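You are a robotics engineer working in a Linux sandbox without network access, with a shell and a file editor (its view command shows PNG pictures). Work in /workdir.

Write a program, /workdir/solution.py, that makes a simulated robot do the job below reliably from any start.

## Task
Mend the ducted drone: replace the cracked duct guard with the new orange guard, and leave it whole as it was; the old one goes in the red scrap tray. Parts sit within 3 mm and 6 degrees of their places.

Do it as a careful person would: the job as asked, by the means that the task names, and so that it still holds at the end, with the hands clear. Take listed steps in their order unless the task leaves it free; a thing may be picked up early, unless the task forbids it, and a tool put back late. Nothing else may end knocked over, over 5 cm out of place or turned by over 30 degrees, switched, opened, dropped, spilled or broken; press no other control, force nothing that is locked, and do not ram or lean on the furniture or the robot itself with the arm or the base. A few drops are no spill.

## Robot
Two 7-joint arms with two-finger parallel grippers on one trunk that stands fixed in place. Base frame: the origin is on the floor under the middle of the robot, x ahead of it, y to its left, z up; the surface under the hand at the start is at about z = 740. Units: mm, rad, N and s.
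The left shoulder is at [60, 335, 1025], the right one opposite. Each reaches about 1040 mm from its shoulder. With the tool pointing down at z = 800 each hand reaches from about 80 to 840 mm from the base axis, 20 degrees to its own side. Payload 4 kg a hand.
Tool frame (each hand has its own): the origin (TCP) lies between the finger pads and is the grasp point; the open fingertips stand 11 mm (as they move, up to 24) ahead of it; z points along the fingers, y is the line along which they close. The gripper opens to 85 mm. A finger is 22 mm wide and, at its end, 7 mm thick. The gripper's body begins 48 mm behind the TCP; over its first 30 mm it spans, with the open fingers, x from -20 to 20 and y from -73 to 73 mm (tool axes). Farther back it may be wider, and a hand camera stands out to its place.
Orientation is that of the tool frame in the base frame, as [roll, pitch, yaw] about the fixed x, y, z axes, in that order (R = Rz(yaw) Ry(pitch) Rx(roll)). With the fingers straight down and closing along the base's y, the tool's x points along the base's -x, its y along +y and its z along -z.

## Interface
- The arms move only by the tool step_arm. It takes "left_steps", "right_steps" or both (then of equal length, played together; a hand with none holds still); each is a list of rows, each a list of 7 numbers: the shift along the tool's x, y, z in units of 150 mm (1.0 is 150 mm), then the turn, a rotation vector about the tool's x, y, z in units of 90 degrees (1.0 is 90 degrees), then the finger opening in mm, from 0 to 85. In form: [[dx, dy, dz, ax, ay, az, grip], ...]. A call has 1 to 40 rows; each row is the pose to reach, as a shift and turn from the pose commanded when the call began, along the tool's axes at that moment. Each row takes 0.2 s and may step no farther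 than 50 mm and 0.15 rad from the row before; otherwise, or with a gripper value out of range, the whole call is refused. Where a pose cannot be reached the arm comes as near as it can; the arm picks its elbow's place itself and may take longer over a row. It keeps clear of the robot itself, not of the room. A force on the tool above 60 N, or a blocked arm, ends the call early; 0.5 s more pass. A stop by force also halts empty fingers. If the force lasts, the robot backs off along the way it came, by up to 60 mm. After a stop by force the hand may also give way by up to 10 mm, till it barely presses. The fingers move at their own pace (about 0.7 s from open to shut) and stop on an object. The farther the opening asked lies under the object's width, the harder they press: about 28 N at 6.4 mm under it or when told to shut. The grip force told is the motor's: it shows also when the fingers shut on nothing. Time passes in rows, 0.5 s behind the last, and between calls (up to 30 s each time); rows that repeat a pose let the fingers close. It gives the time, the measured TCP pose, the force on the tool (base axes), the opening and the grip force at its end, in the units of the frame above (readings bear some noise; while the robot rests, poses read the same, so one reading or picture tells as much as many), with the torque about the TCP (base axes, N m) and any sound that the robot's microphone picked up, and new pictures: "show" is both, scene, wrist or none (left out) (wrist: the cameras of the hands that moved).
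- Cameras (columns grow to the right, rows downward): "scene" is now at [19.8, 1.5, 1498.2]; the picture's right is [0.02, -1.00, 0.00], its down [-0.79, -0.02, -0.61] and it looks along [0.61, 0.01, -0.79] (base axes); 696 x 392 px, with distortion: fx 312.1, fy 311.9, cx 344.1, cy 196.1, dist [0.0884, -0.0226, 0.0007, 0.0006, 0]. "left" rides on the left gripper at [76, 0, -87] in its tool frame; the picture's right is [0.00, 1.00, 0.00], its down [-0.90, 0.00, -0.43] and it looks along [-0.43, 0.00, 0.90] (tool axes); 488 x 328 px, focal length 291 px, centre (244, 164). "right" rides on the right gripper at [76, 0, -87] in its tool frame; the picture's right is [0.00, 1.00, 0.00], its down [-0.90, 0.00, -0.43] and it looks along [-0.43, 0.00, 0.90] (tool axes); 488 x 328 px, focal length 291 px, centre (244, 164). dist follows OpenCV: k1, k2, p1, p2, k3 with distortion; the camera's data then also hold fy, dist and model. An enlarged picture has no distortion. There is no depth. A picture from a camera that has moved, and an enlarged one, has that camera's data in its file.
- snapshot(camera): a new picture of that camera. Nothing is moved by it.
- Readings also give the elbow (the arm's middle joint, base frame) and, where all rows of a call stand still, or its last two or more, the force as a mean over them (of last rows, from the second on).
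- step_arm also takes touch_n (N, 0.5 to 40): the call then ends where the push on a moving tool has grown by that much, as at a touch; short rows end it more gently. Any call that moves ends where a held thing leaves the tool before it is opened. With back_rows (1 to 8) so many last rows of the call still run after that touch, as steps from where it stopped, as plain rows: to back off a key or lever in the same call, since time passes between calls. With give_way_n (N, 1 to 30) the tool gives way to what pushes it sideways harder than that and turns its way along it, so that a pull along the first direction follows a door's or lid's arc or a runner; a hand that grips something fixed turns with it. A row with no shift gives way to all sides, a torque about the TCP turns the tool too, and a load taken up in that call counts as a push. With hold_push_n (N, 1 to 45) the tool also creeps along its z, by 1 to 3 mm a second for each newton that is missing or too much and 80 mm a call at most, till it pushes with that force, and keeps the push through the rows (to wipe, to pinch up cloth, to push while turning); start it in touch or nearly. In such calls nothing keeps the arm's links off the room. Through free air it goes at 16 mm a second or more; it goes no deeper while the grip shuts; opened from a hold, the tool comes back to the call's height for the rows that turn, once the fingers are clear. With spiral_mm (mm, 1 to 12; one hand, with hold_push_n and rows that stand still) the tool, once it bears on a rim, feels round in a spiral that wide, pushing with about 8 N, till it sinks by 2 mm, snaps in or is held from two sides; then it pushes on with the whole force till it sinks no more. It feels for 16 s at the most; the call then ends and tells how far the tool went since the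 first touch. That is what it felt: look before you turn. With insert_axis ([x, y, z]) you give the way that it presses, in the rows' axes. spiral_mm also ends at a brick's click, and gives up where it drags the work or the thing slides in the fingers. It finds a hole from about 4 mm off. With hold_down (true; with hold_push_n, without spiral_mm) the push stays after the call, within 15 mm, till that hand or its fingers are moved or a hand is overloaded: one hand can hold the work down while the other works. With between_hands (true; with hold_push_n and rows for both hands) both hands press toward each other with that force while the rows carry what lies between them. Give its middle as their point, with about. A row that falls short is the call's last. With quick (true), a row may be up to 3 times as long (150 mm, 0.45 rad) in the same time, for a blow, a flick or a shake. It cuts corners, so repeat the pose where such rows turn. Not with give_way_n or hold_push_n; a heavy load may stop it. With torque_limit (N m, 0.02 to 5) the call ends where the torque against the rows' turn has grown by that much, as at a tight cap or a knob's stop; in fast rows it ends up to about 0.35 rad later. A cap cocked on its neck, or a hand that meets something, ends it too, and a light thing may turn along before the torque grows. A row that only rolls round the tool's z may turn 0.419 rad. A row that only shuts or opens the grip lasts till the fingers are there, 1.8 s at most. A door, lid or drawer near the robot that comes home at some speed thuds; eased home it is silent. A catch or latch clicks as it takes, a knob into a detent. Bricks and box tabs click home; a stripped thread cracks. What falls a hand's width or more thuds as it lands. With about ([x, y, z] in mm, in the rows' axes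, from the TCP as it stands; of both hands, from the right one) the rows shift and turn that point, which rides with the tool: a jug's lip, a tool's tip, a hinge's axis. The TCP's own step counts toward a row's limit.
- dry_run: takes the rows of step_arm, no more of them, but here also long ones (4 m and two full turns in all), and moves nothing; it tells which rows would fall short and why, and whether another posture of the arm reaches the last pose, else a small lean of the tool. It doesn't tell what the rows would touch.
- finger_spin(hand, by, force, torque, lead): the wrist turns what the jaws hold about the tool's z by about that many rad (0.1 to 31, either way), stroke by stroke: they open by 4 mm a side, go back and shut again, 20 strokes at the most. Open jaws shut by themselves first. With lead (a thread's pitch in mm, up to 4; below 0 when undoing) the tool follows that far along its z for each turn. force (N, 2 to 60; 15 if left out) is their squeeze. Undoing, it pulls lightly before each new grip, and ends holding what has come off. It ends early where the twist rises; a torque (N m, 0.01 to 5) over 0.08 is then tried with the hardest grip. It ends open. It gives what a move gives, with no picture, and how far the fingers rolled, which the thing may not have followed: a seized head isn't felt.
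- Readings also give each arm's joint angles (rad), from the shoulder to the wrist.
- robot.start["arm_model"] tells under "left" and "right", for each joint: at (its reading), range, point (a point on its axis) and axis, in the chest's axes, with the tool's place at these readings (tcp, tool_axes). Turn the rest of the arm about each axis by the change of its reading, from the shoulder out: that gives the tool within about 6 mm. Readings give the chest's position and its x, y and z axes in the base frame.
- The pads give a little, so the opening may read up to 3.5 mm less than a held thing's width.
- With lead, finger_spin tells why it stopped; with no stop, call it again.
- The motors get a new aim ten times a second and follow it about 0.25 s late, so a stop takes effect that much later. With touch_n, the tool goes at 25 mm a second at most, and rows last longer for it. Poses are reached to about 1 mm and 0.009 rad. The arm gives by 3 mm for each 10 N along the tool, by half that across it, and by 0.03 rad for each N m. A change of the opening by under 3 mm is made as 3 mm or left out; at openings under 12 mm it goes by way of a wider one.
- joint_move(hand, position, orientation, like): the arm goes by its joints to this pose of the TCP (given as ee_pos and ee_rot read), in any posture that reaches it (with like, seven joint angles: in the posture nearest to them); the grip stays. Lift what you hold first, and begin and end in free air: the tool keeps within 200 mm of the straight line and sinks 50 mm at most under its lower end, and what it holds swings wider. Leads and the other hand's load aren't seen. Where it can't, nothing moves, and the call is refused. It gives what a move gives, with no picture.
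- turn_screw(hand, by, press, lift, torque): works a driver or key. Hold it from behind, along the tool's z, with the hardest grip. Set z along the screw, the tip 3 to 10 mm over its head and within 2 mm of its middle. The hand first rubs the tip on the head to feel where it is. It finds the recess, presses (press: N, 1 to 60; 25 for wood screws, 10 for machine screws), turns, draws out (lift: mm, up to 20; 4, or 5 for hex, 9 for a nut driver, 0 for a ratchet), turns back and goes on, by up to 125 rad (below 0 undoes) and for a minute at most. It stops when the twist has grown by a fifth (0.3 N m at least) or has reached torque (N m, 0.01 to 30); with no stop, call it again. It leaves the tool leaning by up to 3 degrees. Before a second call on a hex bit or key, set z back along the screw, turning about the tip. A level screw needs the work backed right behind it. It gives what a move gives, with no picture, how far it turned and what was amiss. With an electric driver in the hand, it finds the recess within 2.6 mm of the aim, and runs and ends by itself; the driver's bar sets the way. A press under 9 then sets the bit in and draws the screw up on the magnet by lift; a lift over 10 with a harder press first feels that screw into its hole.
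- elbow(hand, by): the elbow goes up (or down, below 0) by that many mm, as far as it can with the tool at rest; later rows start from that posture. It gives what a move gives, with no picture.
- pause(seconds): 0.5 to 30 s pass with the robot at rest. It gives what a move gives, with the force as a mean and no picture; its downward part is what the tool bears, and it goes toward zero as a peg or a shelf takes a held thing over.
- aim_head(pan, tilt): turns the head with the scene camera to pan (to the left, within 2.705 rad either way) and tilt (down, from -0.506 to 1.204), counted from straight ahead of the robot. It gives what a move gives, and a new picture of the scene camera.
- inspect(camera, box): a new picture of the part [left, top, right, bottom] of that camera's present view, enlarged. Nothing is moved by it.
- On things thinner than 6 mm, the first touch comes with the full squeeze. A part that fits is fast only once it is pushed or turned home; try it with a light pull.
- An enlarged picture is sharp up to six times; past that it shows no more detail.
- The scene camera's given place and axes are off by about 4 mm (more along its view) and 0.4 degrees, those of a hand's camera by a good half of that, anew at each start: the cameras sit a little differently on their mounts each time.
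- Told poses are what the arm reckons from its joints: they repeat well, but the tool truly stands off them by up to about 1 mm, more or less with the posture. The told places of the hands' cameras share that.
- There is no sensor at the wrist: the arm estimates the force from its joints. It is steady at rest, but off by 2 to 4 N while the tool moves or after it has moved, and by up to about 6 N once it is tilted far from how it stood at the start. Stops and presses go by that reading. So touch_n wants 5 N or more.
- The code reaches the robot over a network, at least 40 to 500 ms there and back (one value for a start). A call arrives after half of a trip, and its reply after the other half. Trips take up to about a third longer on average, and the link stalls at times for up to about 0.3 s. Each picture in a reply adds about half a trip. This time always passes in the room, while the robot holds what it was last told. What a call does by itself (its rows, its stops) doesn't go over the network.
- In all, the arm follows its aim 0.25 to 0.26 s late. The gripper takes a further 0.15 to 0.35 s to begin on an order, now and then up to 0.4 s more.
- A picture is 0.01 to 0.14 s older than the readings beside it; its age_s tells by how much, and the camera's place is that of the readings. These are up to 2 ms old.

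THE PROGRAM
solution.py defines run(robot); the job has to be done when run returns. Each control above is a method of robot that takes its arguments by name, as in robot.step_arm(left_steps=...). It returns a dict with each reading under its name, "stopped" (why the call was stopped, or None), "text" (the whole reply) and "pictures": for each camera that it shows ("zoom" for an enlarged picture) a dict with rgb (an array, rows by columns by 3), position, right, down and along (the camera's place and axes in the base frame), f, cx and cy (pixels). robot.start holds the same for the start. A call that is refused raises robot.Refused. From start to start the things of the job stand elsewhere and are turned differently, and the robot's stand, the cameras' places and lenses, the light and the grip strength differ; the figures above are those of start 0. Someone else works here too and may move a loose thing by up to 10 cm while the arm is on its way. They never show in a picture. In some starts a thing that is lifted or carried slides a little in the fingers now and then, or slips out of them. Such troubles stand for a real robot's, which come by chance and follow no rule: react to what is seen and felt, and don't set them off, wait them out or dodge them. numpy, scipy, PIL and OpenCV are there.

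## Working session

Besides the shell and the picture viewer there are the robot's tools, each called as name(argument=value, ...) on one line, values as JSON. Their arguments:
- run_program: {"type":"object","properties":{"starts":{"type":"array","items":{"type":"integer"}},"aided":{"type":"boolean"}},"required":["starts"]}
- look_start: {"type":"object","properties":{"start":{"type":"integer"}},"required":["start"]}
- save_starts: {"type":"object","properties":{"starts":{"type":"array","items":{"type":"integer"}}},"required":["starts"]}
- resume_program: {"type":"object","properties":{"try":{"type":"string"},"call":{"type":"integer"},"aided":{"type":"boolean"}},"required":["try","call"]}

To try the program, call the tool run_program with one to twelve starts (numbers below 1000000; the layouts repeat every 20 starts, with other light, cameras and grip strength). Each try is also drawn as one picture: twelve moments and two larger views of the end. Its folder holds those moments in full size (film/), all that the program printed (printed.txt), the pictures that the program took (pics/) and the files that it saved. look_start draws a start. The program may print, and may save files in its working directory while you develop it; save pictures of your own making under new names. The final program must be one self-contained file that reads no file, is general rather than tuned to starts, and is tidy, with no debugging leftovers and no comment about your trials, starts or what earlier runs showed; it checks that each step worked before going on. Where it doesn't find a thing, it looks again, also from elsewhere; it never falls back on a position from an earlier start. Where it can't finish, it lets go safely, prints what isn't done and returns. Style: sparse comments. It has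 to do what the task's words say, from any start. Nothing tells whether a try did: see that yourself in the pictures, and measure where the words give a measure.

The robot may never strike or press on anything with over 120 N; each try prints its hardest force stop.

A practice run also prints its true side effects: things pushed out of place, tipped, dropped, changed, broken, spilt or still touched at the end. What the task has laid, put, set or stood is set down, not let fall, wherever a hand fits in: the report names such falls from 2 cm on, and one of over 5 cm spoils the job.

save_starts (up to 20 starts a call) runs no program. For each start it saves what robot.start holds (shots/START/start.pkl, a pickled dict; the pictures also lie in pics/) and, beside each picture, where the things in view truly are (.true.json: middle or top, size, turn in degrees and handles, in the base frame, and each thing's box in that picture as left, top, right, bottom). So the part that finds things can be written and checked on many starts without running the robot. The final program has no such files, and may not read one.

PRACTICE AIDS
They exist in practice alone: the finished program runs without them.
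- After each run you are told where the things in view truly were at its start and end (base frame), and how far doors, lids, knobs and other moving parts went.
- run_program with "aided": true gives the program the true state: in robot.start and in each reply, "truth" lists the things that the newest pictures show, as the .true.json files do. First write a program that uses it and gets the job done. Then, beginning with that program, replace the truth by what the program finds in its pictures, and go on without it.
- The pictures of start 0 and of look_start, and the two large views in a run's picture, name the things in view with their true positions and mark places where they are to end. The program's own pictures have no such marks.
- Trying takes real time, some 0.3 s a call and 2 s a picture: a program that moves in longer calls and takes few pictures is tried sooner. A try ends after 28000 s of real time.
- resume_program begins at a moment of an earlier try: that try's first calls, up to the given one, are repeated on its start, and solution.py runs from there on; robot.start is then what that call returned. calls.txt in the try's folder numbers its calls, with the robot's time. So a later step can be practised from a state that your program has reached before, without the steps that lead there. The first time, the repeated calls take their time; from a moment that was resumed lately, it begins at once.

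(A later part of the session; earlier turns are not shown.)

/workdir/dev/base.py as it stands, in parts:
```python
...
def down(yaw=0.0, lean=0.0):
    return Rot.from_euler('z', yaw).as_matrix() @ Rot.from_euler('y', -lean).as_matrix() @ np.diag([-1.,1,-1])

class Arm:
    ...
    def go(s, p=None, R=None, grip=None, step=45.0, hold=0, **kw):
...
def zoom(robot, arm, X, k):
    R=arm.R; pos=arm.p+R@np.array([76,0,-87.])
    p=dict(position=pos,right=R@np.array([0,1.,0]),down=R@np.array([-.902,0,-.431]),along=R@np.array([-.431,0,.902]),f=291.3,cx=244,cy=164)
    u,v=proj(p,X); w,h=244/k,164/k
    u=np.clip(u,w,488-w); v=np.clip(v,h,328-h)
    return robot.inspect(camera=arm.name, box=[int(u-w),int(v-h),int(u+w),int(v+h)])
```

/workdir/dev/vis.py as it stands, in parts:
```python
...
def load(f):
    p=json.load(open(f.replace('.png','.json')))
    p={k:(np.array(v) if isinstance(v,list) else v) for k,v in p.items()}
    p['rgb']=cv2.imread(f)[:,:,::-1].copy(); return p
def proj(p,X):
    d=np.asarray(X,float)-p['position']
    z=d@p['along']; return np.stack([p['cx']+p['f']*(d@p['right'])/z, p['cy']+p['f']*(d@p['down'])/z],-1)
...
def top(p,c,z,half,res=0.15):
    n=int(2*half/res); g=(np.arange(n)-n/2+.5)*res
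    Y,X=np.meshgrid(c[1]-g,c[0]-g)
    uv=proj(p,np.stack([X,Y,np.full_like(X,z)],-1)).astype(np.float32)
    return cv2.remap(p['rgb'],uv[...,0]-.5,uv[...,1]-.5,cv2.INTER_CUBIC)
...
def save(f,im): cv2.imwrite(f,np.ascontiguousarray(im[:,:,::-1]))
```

View /tmp/a.png

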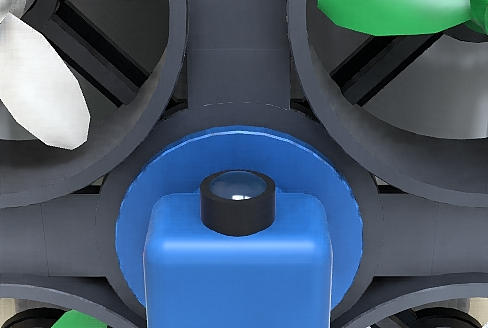

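```bash
cd /workdir; cat > /tmp/t.py <<'EOF'
import sys; sys.path.insert(0,'dev')
from vis import *; import pickle, glob
o=pickle.load(open(glob.glob('runs/009*/**/steps.pkl',recursive=True)[0],'rb'))
def cen(pic): return top(pic,(548,-10),804,20,0.1).astype(np.float32)
f=lambda p: cen(p)[...,2]
r0=f(o[0]['pic']); m=np.zeros(r0.shape,np.uint8); m[150:330,20:-20]=1
save('/tmp/a.png',cen(o[0]['pic']).astype(np.uint8))
S=[];E=[]
for k,e in enumerate(o[:32]):
    W=np.eye(2,3,dtype=np.float32)
    _,W=cv2.findTransformECC(r0,f(e['pic']),W,cv2.MOTION_TRANSLATION,(3,100,1e-5),m,9)
    sh=np.array([-W[1,2],-W[0,2]])*0.1
    dc=e['C']-o[0]['C']
    print(k,np.round(dc,2),np.round(e['p']-o[0]['p']-dc,2),'|',np.round(sh,2))
    S.append(sh);E.append(e['p']-o[0]['p']-dc)
print(np.std(S,0),np.std(E,0))
EOF
python3 /tmp/t.py
```

```text
0 [0. 0. 0.] [0. 0. 0.] | [-0. -0.]
1 [-0.5   0.63  0.  ] [-0.1   0.97 -1.1 ] | [0.2  0.09]
2 [-0.76  0.52  0.  ] [ 0.26  0.98 -0.9 ] | [0.15 0.11]
3 [-0.3   0.39  0.  ] [-0.2   1.11 -0.9 ] | [0.13 0.11]
4 [-0.23 -0.27  0.  ] [-0.47  0.87 -1.  ] | [ 0.17 -0.07]
5 [ 0.12 -0.21  0.  ] [-0.22  0.81 -0.8 ] | [0.21 0.04]
6 [-0.12  0.19  0.  ] [ 0.12  0.41 -0.5 ] | [0.17 0.06]
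7 [-0.39  0.12  0.  ] [ 0.29  0.48 -0.6 ] | [0.17 0.05]
8 [-0.9  -0.01  0.  ] [-0.3   0.61 -0.6 ] | [0.4  0.08]
9 [-1.32 -0.34  0.  ] [ 0.22  0.94 -0.6 ] | [0.4  0.17]
10 [-0.97 -0.65  0.  ] [-0.13  1.25 -0.6 ] | [0.39 0.16]
11 [-0.99  0.02  0.  ] [-0.11  0.58 -0.5 ] | [0.39 0.16]
12 [-0.34  0.34  0.  ] [ 0.44  1.16 -0.1 ] | [0.17 0.09]
13 [-0.29  0.02  0.  ] [ 0.49  0.18 -0.6 ] | [0.16 0.07]
14 [-0.76  0.68  0.  ] [-0.34  0.82 -0.4 ] | [0.18 0.11]
15 [-0.74  0.14  0.  ] [-0.16  1.16 -0.3 ] | [0.13 0.04]
16 [-0.57  0.53  0.  ] [-0.33  0.77 -0.3 ] | [0.12 0.04]
17 [-0.41  1.12  0.  ] [ 0.71  1.18 -0.1 ] | [0.22 0.11]
18 [-1.05  1.16  0.  ] [-0.05  1.34 -0.5 ] | [0.3 0.1]
19 [-1.11  0.54  0.  ] [ 0.11  0.76 -0.4 ] | [0.38 0.05]
20 [-0.91  1.04  0.  ] [-0.09  0.36 -0.3 ] | [0.36 0.11]
21 [-0.78  0.7   0.  ] [-0.22  0.7  -0.3 ] | [0.36 0.1 ]
22 [-0.31  0.71  0.  ] [ 0.51  0.69 -0.2 ] | [ 0.31 -0.05]
23 [-0.29  1.07  0.  ] [ 0.49  1.53 -0.3 ] | [ 0.4  -0.03]
24 [-0.78  1.52  0.  ] [-0.22  0.98 -0.5 ] | [0.29 0.05]
25 [-0.53  1.92 -1.5 ] [-0.17  0.38 -0.3 ] | [0.13 0.05]
26 [-0.96  2.34 -3.  ] [ 0.36  1.56 -0.6 ] | [0.2  0.04]
27 [-1.39  1.76 -4.5 ] [ 0.59  0.64 -0.5 ] | [ 0.19 -0.07]
28 [-0.89  2.26 -6.  ] [ 0.19  0.54 -0.2 ] | [0.19 0.08]
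29 [-0.37  2.22 -7.5 ] [-0.33  0.48 -1.1 ] | [0.24 0.14]
30 [-0.68  1.53 -9.  ] [-0.02  1.17 -0.4 ] | [ 0.23 -0.14]
31 [ -0.48   1.84 -10.5 ] [-0.22  0.96 -1.2 ] | [ 0.16 -0.01]
[0.10324375 0.07138557] [0.31199602 0.36802125 0.30283491]
```

```bash
cd /workdir; sed -n '83,86p' runs/005_start0/calls.txt; cat dev/base.py > solution.py; cat >> solution.py <<'EOF'
def run(robot):
    st = robot.start
    L, R = Arm(robot,'left',st), Arm(robot,'right',st)
    out=[]
    def shot(tag,X,k):
        o=zoom(robot,R,X,k); out.append(dict(tag=tag,p=R.p.copy(),R=R.R.copy(),op=R.last['right_opening'],pic=o['pictures']['zoom'],truth=o.get('truth')))
    def view(tag,X,yaw,lean,dist,k):
        Rm=down(np.radians(yaw),np.radians(lean))
        look=np.array([-.33,0,.944])
        p=np.array(X,float)-Rm@(np.array([76,0,-87.])+look*dist)
        R.go(p,Rm,grip=85); shot(tag,X,k)
    for yaw,lean,dist in [(0,0,190),(0,0,260),(40,0,200),(-45,0,200),(-90,0,200),(-130,0,210),(-45,0,260),(0,30,200)]:
        view('frame',[570,-10,795],yaw,lean,dist,1.5)
    for X in ([570,-10,800],[525,-55,795],[525,35,795]):
        view('motor',X,0,0,190,6); view('motor',X,0,40,190,6)
    R.go([480,-50,900],down())
    for tag,X in (('green',[400,60,746]),('white',[400,-90,746]),('canopy',[401,-170,755])):
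        for yaw,lean in [(0,-15),(0,0),(0,25),(0,45),(0,0),(40,0),(-45,0),(-90,0),(-130,0),(-45,15)]:
            view(tag,X,yaw,lean,190,4)
        R.go([430,-50,900],down())
    for yaw,lean,dist,k in [(0,0,260,1.3),(-45,0,260,1.3),(-90,0,260,1.3),(0,30,260,1.3)]:
        view('guard',[575,-261,770],yaw,lean,dist,k)
    view('guardz',[575,-261,770],0,0,190,3); view('guardz',[530,-216,770],0,0,190,3)
    R.go([330,-330,850],down())
    for g in (85,70,60,50,30,26,20,12,0):
        R.go(grip=g,hold=3); shot('finger',R.p+[0,0,-10],1.25 if g>40 else 2.5)
    pickle.dump(out,open('views.pkl','wb'))
EOF
```

```text
83 125.8 s step_arm
84 127.2 s step_arm
85 129.3 s step_arm
86 132.6 s step_arm
```

resume_program(try="runs/005_start0", call=85, aided=true)

```text
start 0: the program ran to its end; ended at 277 s after 123 calls; force stops 0; side effects: none; picture: runs/010_start0/film.png
truly, at the start (base frame, mm): orange guard middle [664.0, 227.0, 760.0], turned -121.0 degrees; green propeller middle [615.0, -62.0, 803.0], turned -90.0 degrees; white propeller middle [615.0, 28.0, 803.0], turned -90.0 degrees; green propeller middle [525.0, 28.0, 803.0], turned -90.0 degrees; white propeller middle [525.0, -62.0, 803.0], turned -90.0 degrees; blue camera canopy middle [570.0, -10.0, 815.0], turned -90.0 degrees; cracked duct guard middle [570.0, -10.0, 793.0], turned -90.0 degrees; red scrap tray top [575.0, -260.0, 752.0], turned -90.0 degrees; red scrap tray middle [575.0, -260.0, 759.0], turned -90.0 degrees; ducted drone middle [570.0, -10.0, 778.0], turned -90.0 degrees; beige repair board middle [605.0, -10.0, 744.0], turned -90.0 degrees
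truly, at the end (base frame, mm): orange guard middle [664.0, 227.0, 760.0], turned -121.0 degrees; green propeller middle [400.0, -23.0, 748.0], turned -91.0 degrees; white propeller middle [321.0, -23.0, 748.0], turned -90.0 degrees; green propeller middle [400.0, 52.0, 748.0], turned -90.0 degrees; white propeller middle [400.0, -97.0, 748.0], turned -90.0 degrees; blue camera canopy middle [401.0, -170.0, 754.0], turned -90.0 degrees; cracked duct guard middle [575.0, -261.0, 764.0], turned -91.0 degrees; red scrap tray top [575.0, -260.0, 752.0], turned -90.0 degrees; red scrap tray middle [575.0, -260.0, 759.0], turned -90.0 degrees; ducted drone middle [570.0, -10.0, 778.0], turned -90.0 degrees; beige repair board middle [605.0, -10.0, 744.0], turned -90.0 degrees; green swab tube middle [425.0, 705.0, 780.0], turned -90.0 degrees
 F [1.8, -0.6, -0.4] op 85.3 0.0 
r 234.2 [ 401.  -183.3  847.4] err [ 0.2  0.3 -0.7] [ 0.2  0.  -0.2] F [1.5, -1.0, -0.6] op 85.3 0.1 
r 236.2 [ 392.5 -180.2  847.4] err [-0.5  0.2  0.2] [ 0.1 -0.   0. ] F [1.7, -0.8, 0.3] op 85.3 0.1 
r 239.4 [ 393.2 -162.2  847.7] err [ 0.  -0.3 -0.1] [-0.  -0.1 -0.1] F [1.0, -0.4, -1.7] op 85.3 0.1 
r 241.6 [430. -50. 900.] err [-0.3 -0.5  0.2] [-0.2  0.3  0.1] F [1.1, 0.0, 0.2] op 85.3 0.1 
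r 243.5 [ 565.2 -261.   928.4] err [0.5 0.7 0.1] [ 0.4 -0.1  0.2] F [-0.5, -0.4, -0.7] op 85.3 0.1 
r 245.7 [ 568.1 -254.1  928.4] err [-0.3  0.4  0.5] [-0.3 -0.1 -0.4] F [0.2, -0.2, -0.2] op 85.3 0.0 
r 248.7 [ 575.  -251.2  928.4] err [ 0.2 -0.4 -0.9] [-0.1 -0.2  0.3] F [-0.6, -0.3, -0.2] op 85.3 0.1 
r 252.1 [ 487.3 -261.   902.3] err [-0.5 -0.8  0.3] [0.3 0.1 0.3] F [1.6, -0.2, -0.2] op 85.3 0.0 
r 254.0 [ 588.3 -261.   862.4] err [ 0.3 -0.5 -0.9] [ 0.3  0.3 -0.1] F [0.1, -0.2, -1.5] op 85.3 0.0 
r 255.4 [ 543.3 -216.   862.4] err [0.  0.7 0.2] [-0.5 -0.3 -0.2] F [-0.1, -2.3, 0.2] op 85.3 0.0 
r 257.7 [ 330. -330.  850.] err [37.4 22.4  1.9] [-0.2 -0.2  0.6] F [0.3, -1.4, -0.9] op 85.3 0.1 stopped in row 6 (right hand): the arm was blocked (upper arm on something outside); the c
     ['the right upper arm leant on something, up to 29 N']
r 259.2 [ 367.4 -307.6  851.9] err [ 0.1 -0.2  0.1] [0. 0. 0.] F [0.4, -1.3, -0.9] op 85.3 0.1 
     ['the right upper arm leant on something, up to 10 N']
r 261.4 [ 367.5 -307.8  852. ] err [-0.2 -0.6 -0.7] [-0.1 -0.1 -0.6] F [0.2, -1.8, -0.7] op 69.8 0.0 
     ['the right upper arm leant on something, up to 9 N']
r 263.5 [ 367.3 -308.4  851.3] err [-0.2 -0.2  0. ] [0.  0.  0.1] F [0.3, -1.7, -0.7] op 60.1 0.0 
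     ['the right upper arm leant on something, up to 8 N']
r 265.8 [ 367.1 -308.6  851.3] err [-0.1  0.   0. ] [0. 0. 0.] F [0.3, -1.8, -0.7] op 50.0 0.1 
     ['the right upper arm leant on something, up to 8 N']
r 268.2 [ 367.  -308.6  851.3] err [-0.2 -0.1  0. ] [-0.   0.1 -0. ] F [0.3, -1.8, -0.7] op 29.9 0.1 
     ['the right upper arm leant on something, up to 7 N']
r 270.0 [ 366.8 -308.7  851.3] err [1.4 0.8 0.1] [0. 0. 0.] F [0.2, -1.7, -0.7] op 25.9 0.0 
     ['the right upper arm leant on something, up to 7 N']
r 272.2 [ 368.2 -307.9  851.4] err [0. 0. 0.] [0. 0. 0.] F [0.2, -1.8, -0.8] op 20.2 0.0 
r 274.5 [ 368.2 -307.9  851.4] err [0. 0. 0.] [0. 0. 0.] F [0.3, -1.7, -0.8] op 11.9 0.0 
r 276.5 [ 368.2 -307.9  851.4] err [0. 0. 0.] [0. 0. 0.] F [0.2, -1.7, -0.7] op 0.0 22.1
```

```bash
cd /workdir; grep -n -i -E "leant|blocked|reach" runs/010_start0/printed.txt | cut -c1-220 | head; python3 - <<'EOF'
import pickle,json
for s in range(20):
    d=pickle.load(open(f'shots/{s}/start.pkl','rb'))
    t=json.load(open(f'shots/{s}/pics/000_scene.true.json'))
    c=[x['centre'] for x in t['things'] if x['name']=='ducted drone'][0]
    print(s,c[:2],d['right_elbow'],d['left_elbow'],d['right_joint angles'][:3], d['left_joint angles'][:3], [ (k,round(p['f'],1),p.get('dist')) for k,p in d['pictures'].items() if k!='scene'])
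EOF
```

```text
42:     ['right hand out of reach, approached as far as the arm can: row 2 (row 2: joint 4 at its end (1 is at the shoulder); short by 14.0 mm and 0.14 rad)']
56:r 257.7 [ 330. -330.  850.] err [37.4 22.4  1.9] [-0.2 -0.2  0.6] F [0.3, -1.4, -0.9] op 85.3 0.1 stopped in row 6 (right hand): the arm was blocked (upper arm on something outside); the c
57:     ['the right upper arm leant on something, up to 29 N']
59:     ['the right upper arm leant on something, up to 10 N']
61:     ['the right upper arm leant on something, up to 9 N']
63:     ['the right upper arm leant on something, up to 8 N']
65:     ['the right upper arm leant on something, up to 8 N']
67:     ['the right upper arm leant on something, up to 7 N']
69:     ['the right upper arm leant on something, up to 7 N']
0 [570.0, -10.0] [235.9, -432.8, 1392.9] [192.1, 330.0, 1424.9] [-0.487, 0.517, -1.108] [0.049, 0.326, -0.562] [('right', 291.3, None), ('left', 291.3, None)]
1 [570.0, -10.0] [258.2, -435.1, 1381.1] [147.8, 339.0, 1435.8] [-0.447, 0.574, -1.159] [-0.03, 0.22, -0.515] [('right', 291.3, None), ('left', 291.3, None)]
2 [670.0, -60.0] [176.0, -357.9, 1428.1] [237.0, 369.0, 1404.7] [-0.176, 0.297, -0.791] [-0.18, 0.454, -0.668] [('right', 291.3, None), ('left', 291.3, None)]
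3 [570.0, 90.0] [225.9, -304.1, 1411.0] [197.0, 469.0, 1398.2] [0.19, 0.419, -0.534] [-0.742, 0.496, -1.262] [('right', 291.3, None), ('left', 291.3, None)]
4 [670.0, -60.0] [239.9, -207.0, 1385.2] [265.9, 357.1, 1391.0] [0.641, 0.531, 1.091] [-0.098, 0.525, -0.709] [('right', 291.3, None), ('left', 291.3, None)]
5 [670.0, -10.0] [242.1, -474.9, 1375.9] [240.2, 361.0, 1403.9] [-0.63, 0.599, -1.381] [-0.133, 0.457, -0.637] [('right', 291.3, None), ('left', 291.3, None)]
6 [570.0, 40.0] [283.0, -350.0, 1381.0] [127.2, 334.9, 1439.9] [-0.058, 0.571, -0.716] [0.016, 0.168, -0.382] [('right', 291.3, None), ('left', 291.3, None)]
7 [570.0, -10.0] [246.0, -430.1, 1388.9] [275.9, 378.0, 1382.9] [-0.454, 0.539, -1.066] [-0.185, 0.564, -0.853] [('right', 291.3, None), ('left', 291.3, None)]
8 [570.0, 40.0] [192.0, -325.0, 1424.1] [191.0, 352.9, 1424.1] [0.089, 0.326, -0.56] [-0.126, 0.328, -0.449] [('right', 291.3, None), ('left', 291.3, None)]
9 [570.0, -10.0] [255.9, -419.9, 1385.9] [186.2, 344.1, 1426.1] [-0.391, 0.552, -1.107] [-0.056, 0.316, -0.695] [('right', 291.3, None), ('left', 291.3, None)]
10 [670.0, 90.0] [265.0, -377.1, 1389.1] [191.2, 481.9, 1395.2] [-0.192, 0.534, -0.827] [-0.805, 0.511, -1.375] [('right', 291.3, None), ('left', 291.3, None)]
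11 [620.0, -60.0] [232.1, -482.1, 1378.2] [260.1, 350.9, 1394.1] [-0.677, 0.592, -1.445] [-0.07, 0.508, -0.674] [('right', 291.3, None), ('left', 291.3, None)]
12 [620.0, -60.0] [174.0, -363.1, 1428.9] [169.9, 335.8, 1431.1] [-0.218, 0.295, -0.813] [0.0, 0.274, -0.567] [('right', 291.3, None), ('left', 291.3, None)]
13 [570.0, -10.0] [184.0, -355.0, 1426.0] [184.1, 316.9, 1427.1] [-0.138, 0.316, -0.785] [0.154, 0.307, -0.431] [('right', 291.3, None), ('left', 291.3, None)]
14 [570.0, -10.0] [167.9, -418.9, 1422.0] [254.9, 357.0, 1397.0] [-0.62, 0.353, -1.292] [-0.103, 0.497, -0.67] [('right', 291.3, None), ('left', 291.3, None)]
15 [620.0, -110.0] [238.0, -465.9, 1381.0] [216.9, 273.9, 1410.9] [-0.609, 0.574, -1.255] [0.379, 0.412, -0.302] [('right', 291.3, None), ('left', 291.3, None)]
16 [670.0, 40.0] [186.9, -351.9, 1425.1] [290.0, 431.0, 1362.1] [-0.115, 0.321, -0.768] [-0.377, 0.654, -1.19] [('right', 291.3, None), ('left', 291.3, None)]
17 [620.0, 40.0] [184.0, -383.0, 1424.0] [240.0, 487.0, 1372.0] [-0.342, 0.339, -1.037] [-0.674, 0.618, -1.344] [('right', 291.3, None), ('left', 291.3, None)]
18 [570.0, -10.0] [255.0, -433.0, 1383.1] [198.0, 319.0, 1422.1] [-0.445, 0.565, -1.173] [0.126, 0.342, -0.496] [('right', 291.3, None), ('left', 291.3, None)]
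19 [570.0, -10.0] [248.0, -464.0, 1377.0] [220.1, 350.9, 1412.9] [-0.578, 0.593, -1.23] [-0.093, 0.401, -0.513] [('right', 291.3, None), ('left', 291.3, None)]
```

View /workdir/runs/010_start0/film.png

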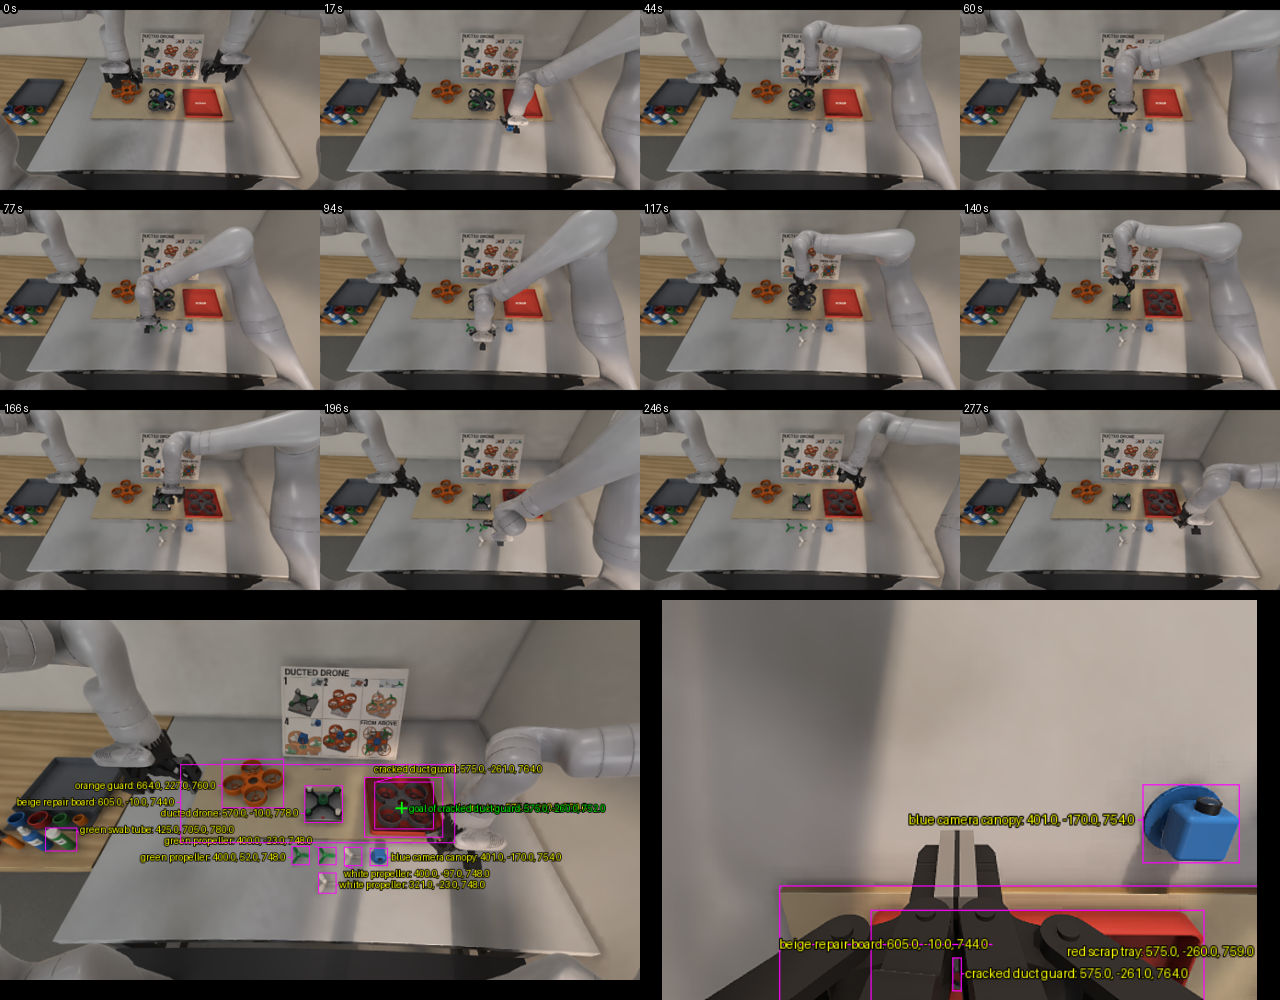

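```bash
cd /workdir; python3 - <<'EOF'
import sys; sys.path.insert(0,'dev')
from vis import *; import pickle
def projd(p,X):
    d=np.asarray(X,float)-p['position']; z=d@p['along']; x=(d@p['right'])/z; y=(d@p['down'])/z
    k1,k2,p1,p2,k3=p['dist']; r2=x*x+y*y; g=1+k1*r2+k2*r2*r2
    return np.stack([p['cx']+p['f']*(x*g+2*p1*x*y+p2*(r2+2*x*x)), p['cy']+p['fy']*(y*g+p1*(r2+2*y*y)+2*p2*x*y)],-1)
ims=[]
for s,c in ((0,(570,-10)),(3,(570,90)),(10,(670,90)),(15,(620,-110))):
    p=pickle.load(open(f'shots/{s}/start.pkl','rb'))['pictures']['scene']
    Y,X=np.meshgrid(np.arange(850,-850,-2.),np.arange(1100,50,-2.))
    uv=projd(p,np.stack([X,Y,np.full_like(X,740)],-1)).astype(np.float32)
    im=cv2.remap(p['rgb'],uv[...,0],uv[...,1],cv2.INTER_LINEAR)
    for y in range(-800,801,200): cv2.putText(im,str(y),(int((850-y)/2)-12,515),0,.4,(255,255,0)); cv2.line(im,(int((850-y)/2),0),(int((850-y)/2),500),(255,255,0),1)
    for x in range(200,1001,200): cv2.putText(im,str(x),(2,int((1100-x)/2)),0,.4,(255,255,0)); cv2.line(im,(30,int((1100-x)/2)),(850,int((1100-x)/2)),(255,255,0),1)
    ims.append(im)
save('/tmp/a.png',np.vstack([np.hstack(ims[:2]),np.hstack(ims[2:])]))
o=pickle.load(open('runs/010_start0/views.pkl','rb'))
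print([(i,e['tag']) for i,e in enumerate(o)])
EOF
```

```text
[(0, 'frame'), (1, 'frame'), (2, 'frame'), (3, 'frame'), (4, 'frame'), (5, 'frame'), (6, 'frame'), (7, 'frame'), (8, 'motor'), (9, 'motor'), (10, 'motor'), (11, 'motor'), (12, 'motor'), (13, 'motor'), (14, 'green'), (15, 'green'), (16, 'green'), (17, 'green'), (18, 'green'), (19, 'green'), (20, 'green'), (21, 'green'), (22, 'green'), (23, 'green'), (24, 'white'), (25, 'white'), (26, 'white'), (27, 'white'), (28, 'white'), (29, 'white'), (30, 'white'), (31, 'white'), (32, 'white'), (33, 'white'), (34, 'canopy'), (35, 'canopy'), (36, 'canopy'), (37, 'canopy'), (38, 'canopy'), (39, 'canopy'), (40, 'canopy'), (41, 'canopy'), (42, 'canopy'), (43, 'canopy'), (44, 'guard'), (45, 'guard'), (46, 'guard'), (47, 'guard'), (48, 'guardz'), (49, 'guardz'), (50, 'finger'), (51, 'finger'), (52, 'finger'), (53, 'finger'), (54, 'finger'), (55, 'finger'), (56, 'finger'), (57, 'finger'), (58, 'finger')]
```

View /tmp/a.png

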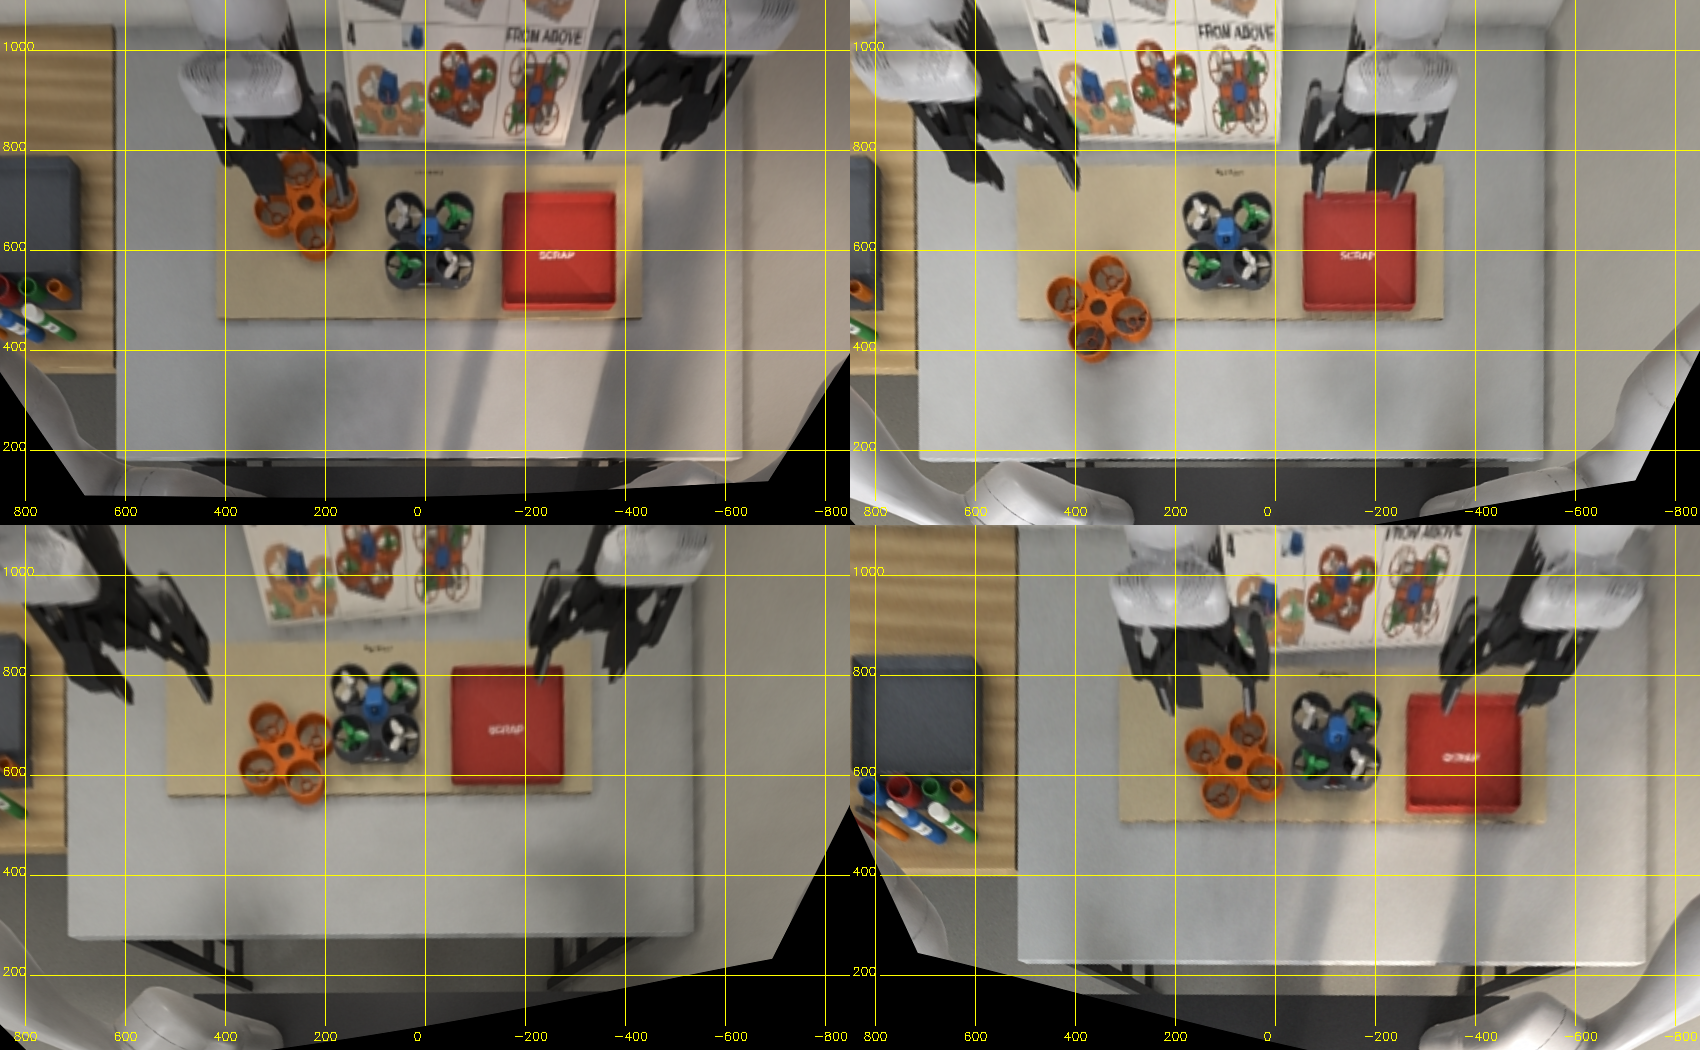

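```bash
cd /workdir; python3 - <<'EOF'
import sys; sys.path.insert(0,'dev')
from vis import *; import pickle
o=pickle.load(open('runs/010_start0/views.pkl','rb'))
def m(idx,f,cols=4):
    ims=[o[i]['pic']['rgb'].copy() for i in idx]
    for i,im in zip(idx,ims): cv2.putText(im,str(i),(4,16),0,.6,(255,255,0),2)
    while len(ims)%cols: ims.append(ims[0]*0)
    save(f,np.vstack([np.hstack(ims[k:k+cols]) for k in range(0,len(ims),cols)]))
m([0,7,8,9,10,11,13,15,16,17,25,26,27,35,37,40,47,48,50,57],'/tmp/a.png')
EOF
```

```text
(no output)
```

View /tmp/a.png

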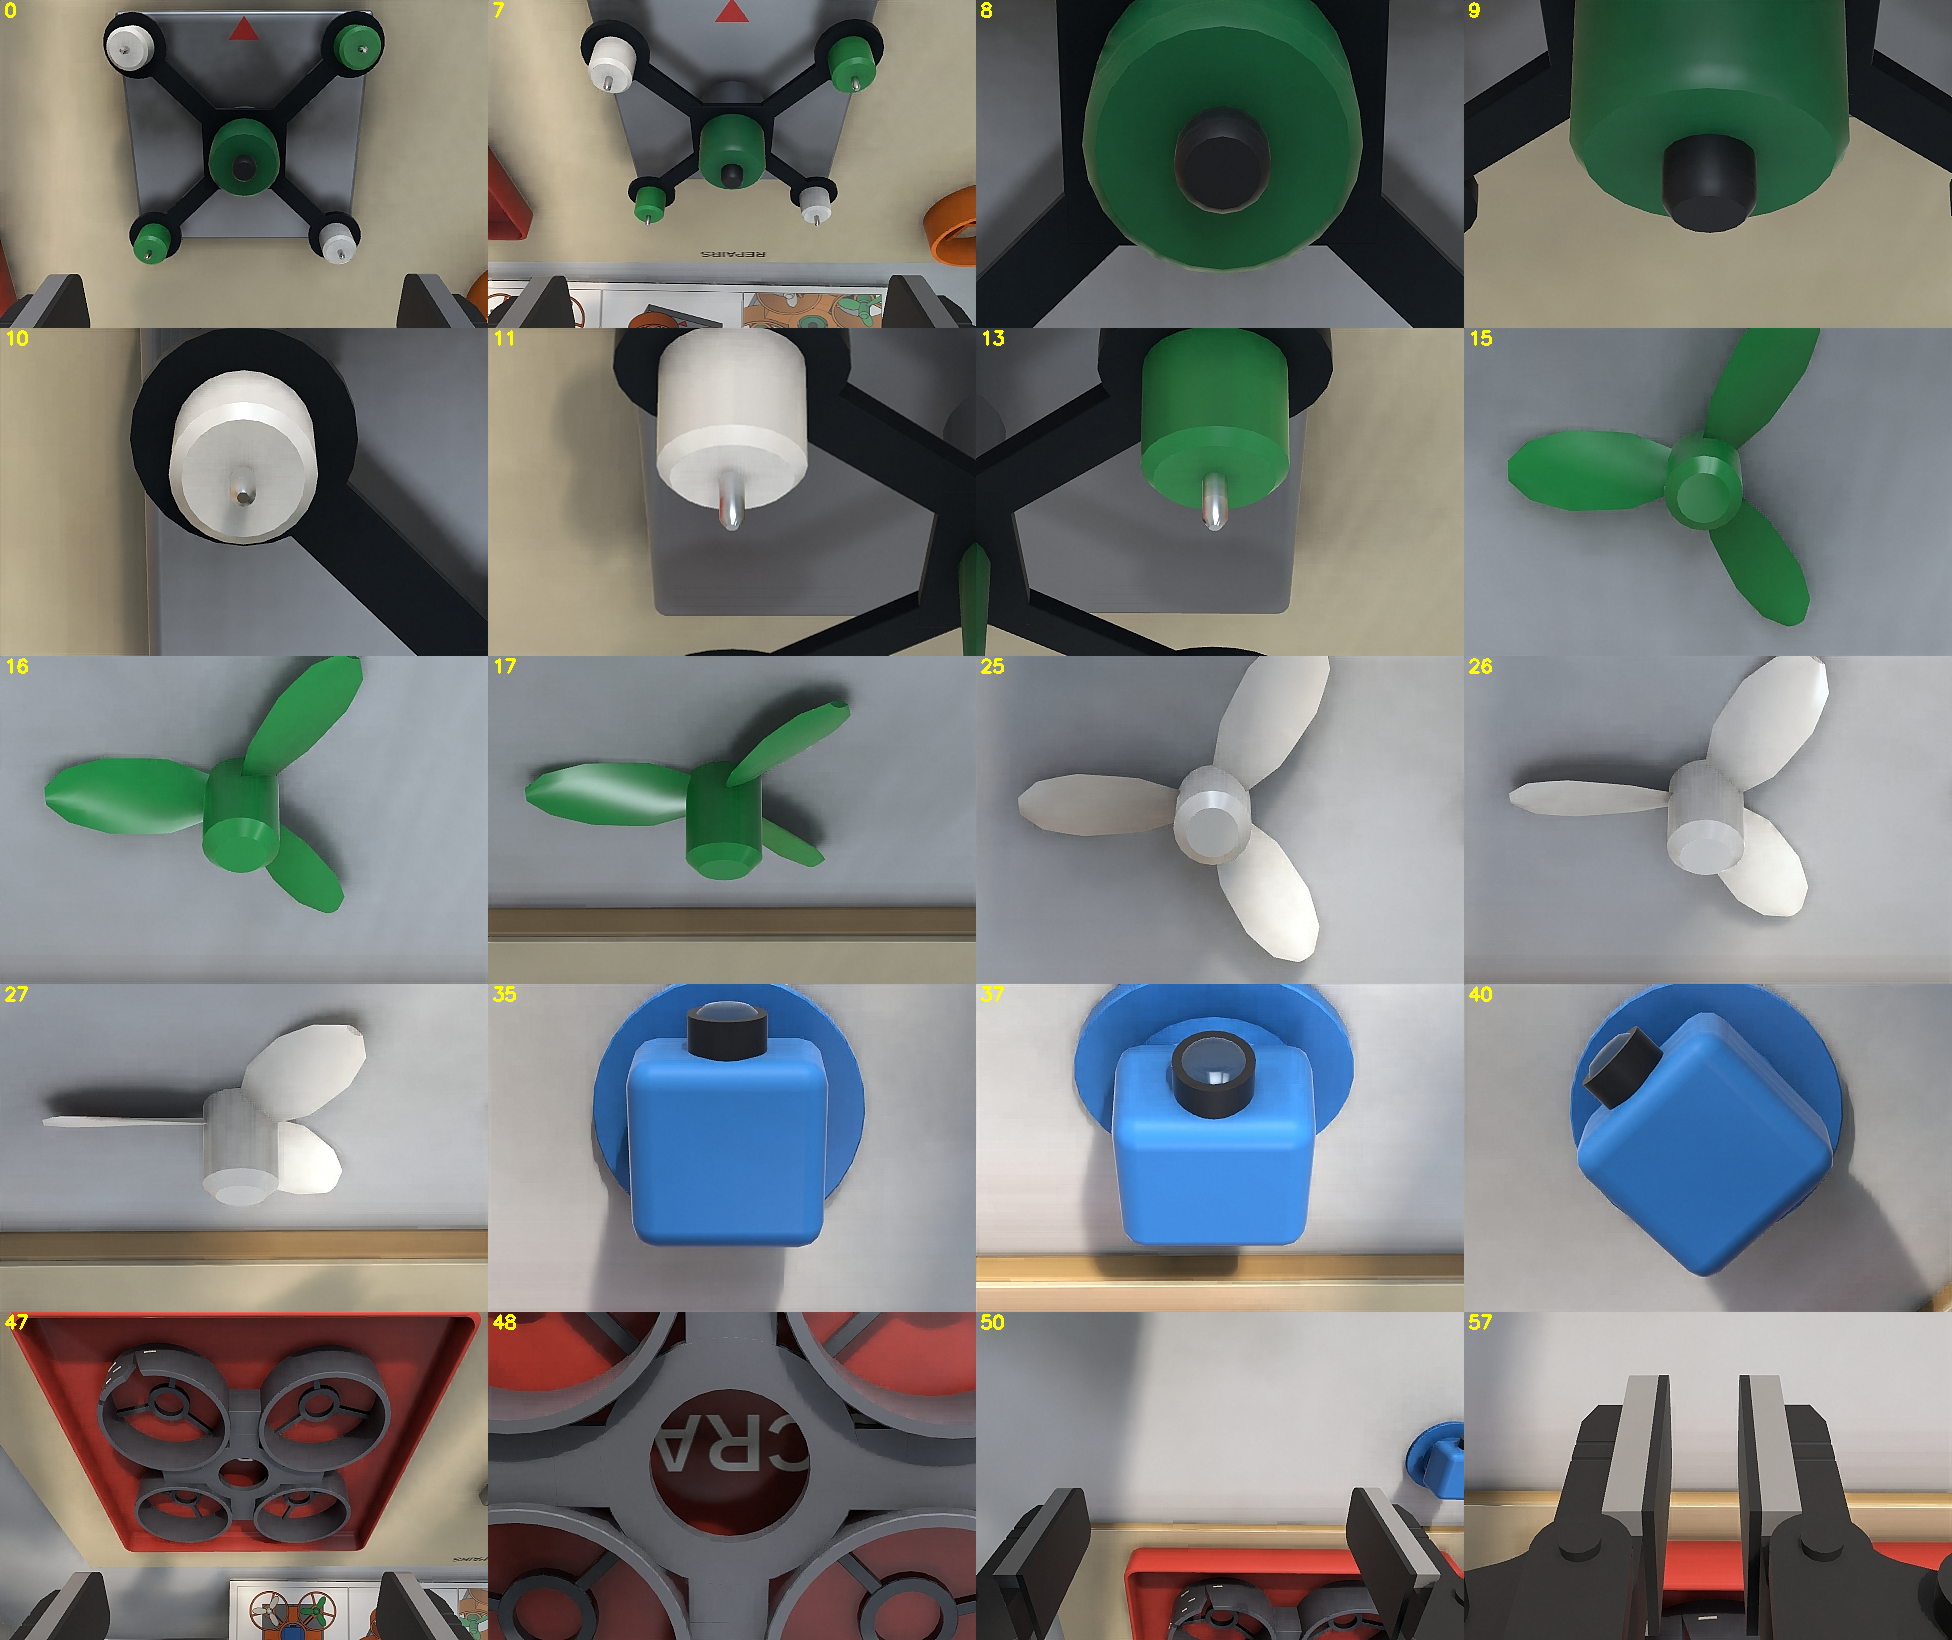

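```bash
cd /workdir; cat > dev/geo.py <<'EOF'
"""offline: measure shape parameters by bundle adjustment on edges"""
import sys; sys.path.insert(0,'dev')
import numpy as np, cv2, pickle
from scipy.spatial.transform import Rotation as Rot
from scipy.optimize import least_squares
from scipy.ndimage import map_coordinates
O=pickle.load(open('runs/010_start0/views.pkl','rb'))
def cam(e,c,dv=np.zeros(6)):
    p=e['pic']; A=np.array([p['right'],p['down'],p['along']]); R=e['R']
    Q=R@Rot.from_rotvec(np.radians(c[3:]+dv[3:])).as_matrix()@R.T
    return p['position']+R@(c[:3]+dv[:3]), A@Q.T
def pr(e,cm,X):
    p=e['pic']; d=(X-cm[0])@cm[1].T
    return d[...,:2]/d[...,2:]*p['f']+[p['cx']-.5,p['cy']-.5]
def grads(e):
    if 'g' not in e:
        im=cv2.GaussianBlur(np.sqrt(e['pic']['rgb'].astype(np.float32)+8),(0,0),0.9)
        gx=cv2.Scharr(im,-1,1,0)/32; gy=cv2.Scharr(im,-1,0,1)/32
        e['g']=[(gx*gx).sum(2),(gx*gy).sum(2),(gy*gy).sum(2)]
    return e['g']
def match(e,uv,n,reach):
    s=np.arange(-reach,reach+.01,.25); q=uv[:,None]+s[None,:,None]*n[:,None]
    a,b,c=[map_coordinates(g,[q[...,1],q[...,0]],order=3,mode='nearest') for g in grads(e)]
    E=np.sqrt(np.maximum(a*n[:,:1]**2+2*b*n[:,:1]*n[:,1:]+c*n[:,1:]**2,0))
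    pk=np.zeros_like(E,bool); pk[:,1:-1]=(E[:,1:-1]>E[:,:-2])&(E[:,1:-1]>=E[:,2:])
    sc=np.where(pk,np.sqrt(E)*np.exp(-.5*(s/reach*1.3)**2),0); k=sc.argmax(1).clip(1,len(s)-2); i=np.arange(len(k))
    l,m,r=E[i,k-1],E[i,k],E[i,k+1]; off=s[k]+.25*.5*(l-r)/np.minimum(l-2*m+r,-1e-9)
    H,W=grads(e)[0].shape
    ok=(sc.max(1)>0)&(uv[:,0]>4)&(uv[:,0]<W-5)&(uv[:,1]>4)&(uv[:,1]<H-5)
    return np.where(ok,off,0),np.where(ok,m*m/(m*m+.15**2),0)
def circle(r,z,c=(0,0),n=40):
    a=np.arange(n)*2*np.pi/n
    return np.c_[c[0]+r*np.cos(a),c[1]+r*np.sin(a),np.full(n,z)],np.c_[-np.sin(a),np.cos(a),0*a]
def line(a,b,n=8):
    a,b=np.array(a,float),np.array(b,float); t=(np.arange(n)+.5)[:,None]/n
    return a+t*(b-a),np.tile((b-a)/np.linalg.norm(b-a),(n,1))
def sides(r,z0,z1,c,eye,n=8):
    d=eye[:2]-c; D=np.linalg.norm(d); a=np.arctan2(d[1],d[0]); b=np.arccos(min(r/D,1))
    return [line([c[0]+r*np.cos(a+s*b),c[1]+r*np.sin(a+s*b),z0],[c[0]+r*np.cos(a+s*b),c[1]+r*np.sin(a+s*b),z1],n) for s in (1,-1)]
def cat(L): return np.vstack([l[0] for l in L]),np.vstack([l[1] for l in L])
def bundle(idx,model,solid,par,c0,freecam=False,reaches=(12,8,5,3,2,2),vs=(.3,.08),out='/tmp/a.png',fixed=(),cols=4):
    names=[k for k in par if k not in fixed]; x=np.r_[[par[k] for k in names],c0,np.zeros(6*len(idx))]; n0=len(names); x0=x.copy()
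    def un(x): return {**par,**dict(zip(names,x))},x[n0:n0+6],x[n0+6:].reshape(-1,6)
    def pts(x):
        g,c,dv=un(x); res=[]
        for j,i in enumerate(idx):
            cm=cam(O[i],c,dv[j]); P,T=model(g,cm[0],O[i]); res.append((P,T,cm))
        return res
    for reach in reaches:
        M=[]; g=un(x)[0]
        for i,(P,T,cm) in zip(idx,pts(x)):
            e=O[i]; d=cm[0]-P; d/=np.linalg.norm(d,axis=1)[:,None]
            vis=~solid(g,(P[:,None]+d[:,None]*np.arange(.6,50,.4)[None,:,None]).reshape(-1,3),e).reshape(len(P),-1).any(1)
            uv=pr(e,cm,P); t=pr(e,cm,P+.1*T)-uv; t/=np.linalg.norm(t,axis=1)[:,None]; n=np.c_[-t[:,1],t[:,0]]
            off,w=match(e,uv,n,reach); M.append((uv+off[:,None]*n,n,w*vis,vis))
        def f(x):
            r=[((pr(O[i],cm,P)-m[0])*m[1]).sum(1)*np.sqrt(m[2]) for i,(P,T,cm),m in zip(idx,pts(x),M)]
            return np.r_[np.concatenate(r),(x[n0+6:].reshape(-1,6)/np.repeat(vs,3)).ravel()*1.0,(x-x0)[n0:n0+6]*(0.1 if freecam else 1e3),(x-x0)[:n0]*.05]
        x=least_squares(f,x,loss='soft_l1',f_scale=max(reach/6,.4),max_nfev=8,x_scale='jac').x
    g,c,dv=un(x); r=f(x)
    print({k:round(float(v),2) for k,v in g.items()}); print('cam',np.round(c,3),'dv rms',np.round(dv.std(0),2),'med res',np.median(np.abs(r[r!=0])))
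    ims=[]
    for i,(P,T,cm),m in zip(idx,pts(x),M):
        im=O[i]['pic']['rgb'].copy()
        for u in pr(O[i],cm,P)[m[3]]: cv2.circle(im,tuple(int(round(a*16)) for a in u),12,(255,0,255),-1,cv2.LINE_AA,4)
        ims.append(im)
    while len(ims)%cols: ims.append(ims[0]*0)
    cv2.imwrite(out,np.vstack([np.hstack(ims[k:k+cols]) for k in range(0,len(ims),cols)])[:,:,::-1])
    return g,c
def lathe_in(Q,prof,c=(0,0)):
    prof=np.array(prof); r=np.hypot(Q[:,0]-c[0],Q[:,1]-c[1])
    return (Q[:,2]>prof[0,1]+.1)&(Q[:,2]<prof[-1,1]-.1)&(r<np.interp(Q[:,2],prof[:,1],prof[:,0])-.12)
def place(g):
    return Rot.from_euler('z',g['yaw'],degrees=True).as_matrix(),np.array([g['x'],g['y'],g['z']])
def local(fn):
    def m(g,eye,e):
        R,t=place(g); P,T=cat(fn(g,(eye-t)@R)); return P@R.T+t,T@R.T
    return m
def localsolid(fn):
    def s(g,Q,e):
        R,t=place(g); return fn(g,(Q-t)@R)
    return s
C4=np.array([(45,45),(45,-45),(-45,-45),(-45,45)],float)
EOF
cat > /tmp/t.py <<'EOF'
from geo import *
def fr(g,eye):
    L=[]
    for c in C4:
        L+=[circle(g['mr'],g['mz1'],c,24),circle(g['mr2'],g['mz2'],c,24),circle(g['mr'],0,c,24),circle(g['pad'],0,c,24)]+sides(g['mr'],0,g['mz1'],c,eye,6)+sides(g['sr'],g['mz2'],g['sz']-2,c,eye,3)+[circle(.5,g['sz'],c,6)]
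    c=np.zeros(2)
    L+=[circle(g['pr'],g['pz1']),circle(g['pr2'],g['pz2']),circle(g['pr'],0),circle(g['kr'],g['pz2'],c,20),circle(g['kr2'],g['kz'],c,20)]+sides(g['pr'],0,g['pz1'],c,eye)+sides(g['kr'],g['pz2'],g['kz']-2,c,eye,4)
    return L
def so(g,Q):
    s=lathe_in(Q,[(g['pr'],0),(g['pr'],g['pz1']),(g['pr2'],g['pz2']),(g['kr'],g['pz2']+.01),(g['kr'],g['kz']-1.5),(g['kr2'],g['kz'])])
    for c in C4: s|=lathe_in(Q,[(g['mr'],0),(g['mr'],g['mz1']),(g['mr2'],g['mz2']),(g['sr'],g['mz2']+.01),(g['sr'],g['sz']-1)],c)
    return s
par=dict(x=570,y=-10,z=781,yaw=0,mr=7,mz1=12.5,mr2=5.8,mz2=14,pad=11,sr=1.2,sz=20.5,pr=14,pz1=18,pr2=12.5,pz2=20,kr=4.5,kr2=3.5,kz=27)
g,c=bundle(range(8),local(fr),localsolid(so),par,np.array([0,1.,0,0,0,0]),True,fixed=('z',))
g,c=bundle([0,1,2,3,4,5,7,8,9,10,11,13],local(fr),localsolid(so),g,c,True,fixed=('z',),reaches=(8,5,4,3,2))
EOF
time PYTHONPATH=dev python3 /tmp/t.py
```

```text
Traceback (most recent call last):
  File "/tmp/t.py", line 1, in <module>
    from geo import *
  File "/workdir/dev/geo.py", line 3, in <module>
    import numpy as np, cv2, pickle
ModuleNotFoundError: No module named 'cv2'

real	0m0.132s
user	0m0.158s
sys	0m0.021s
```

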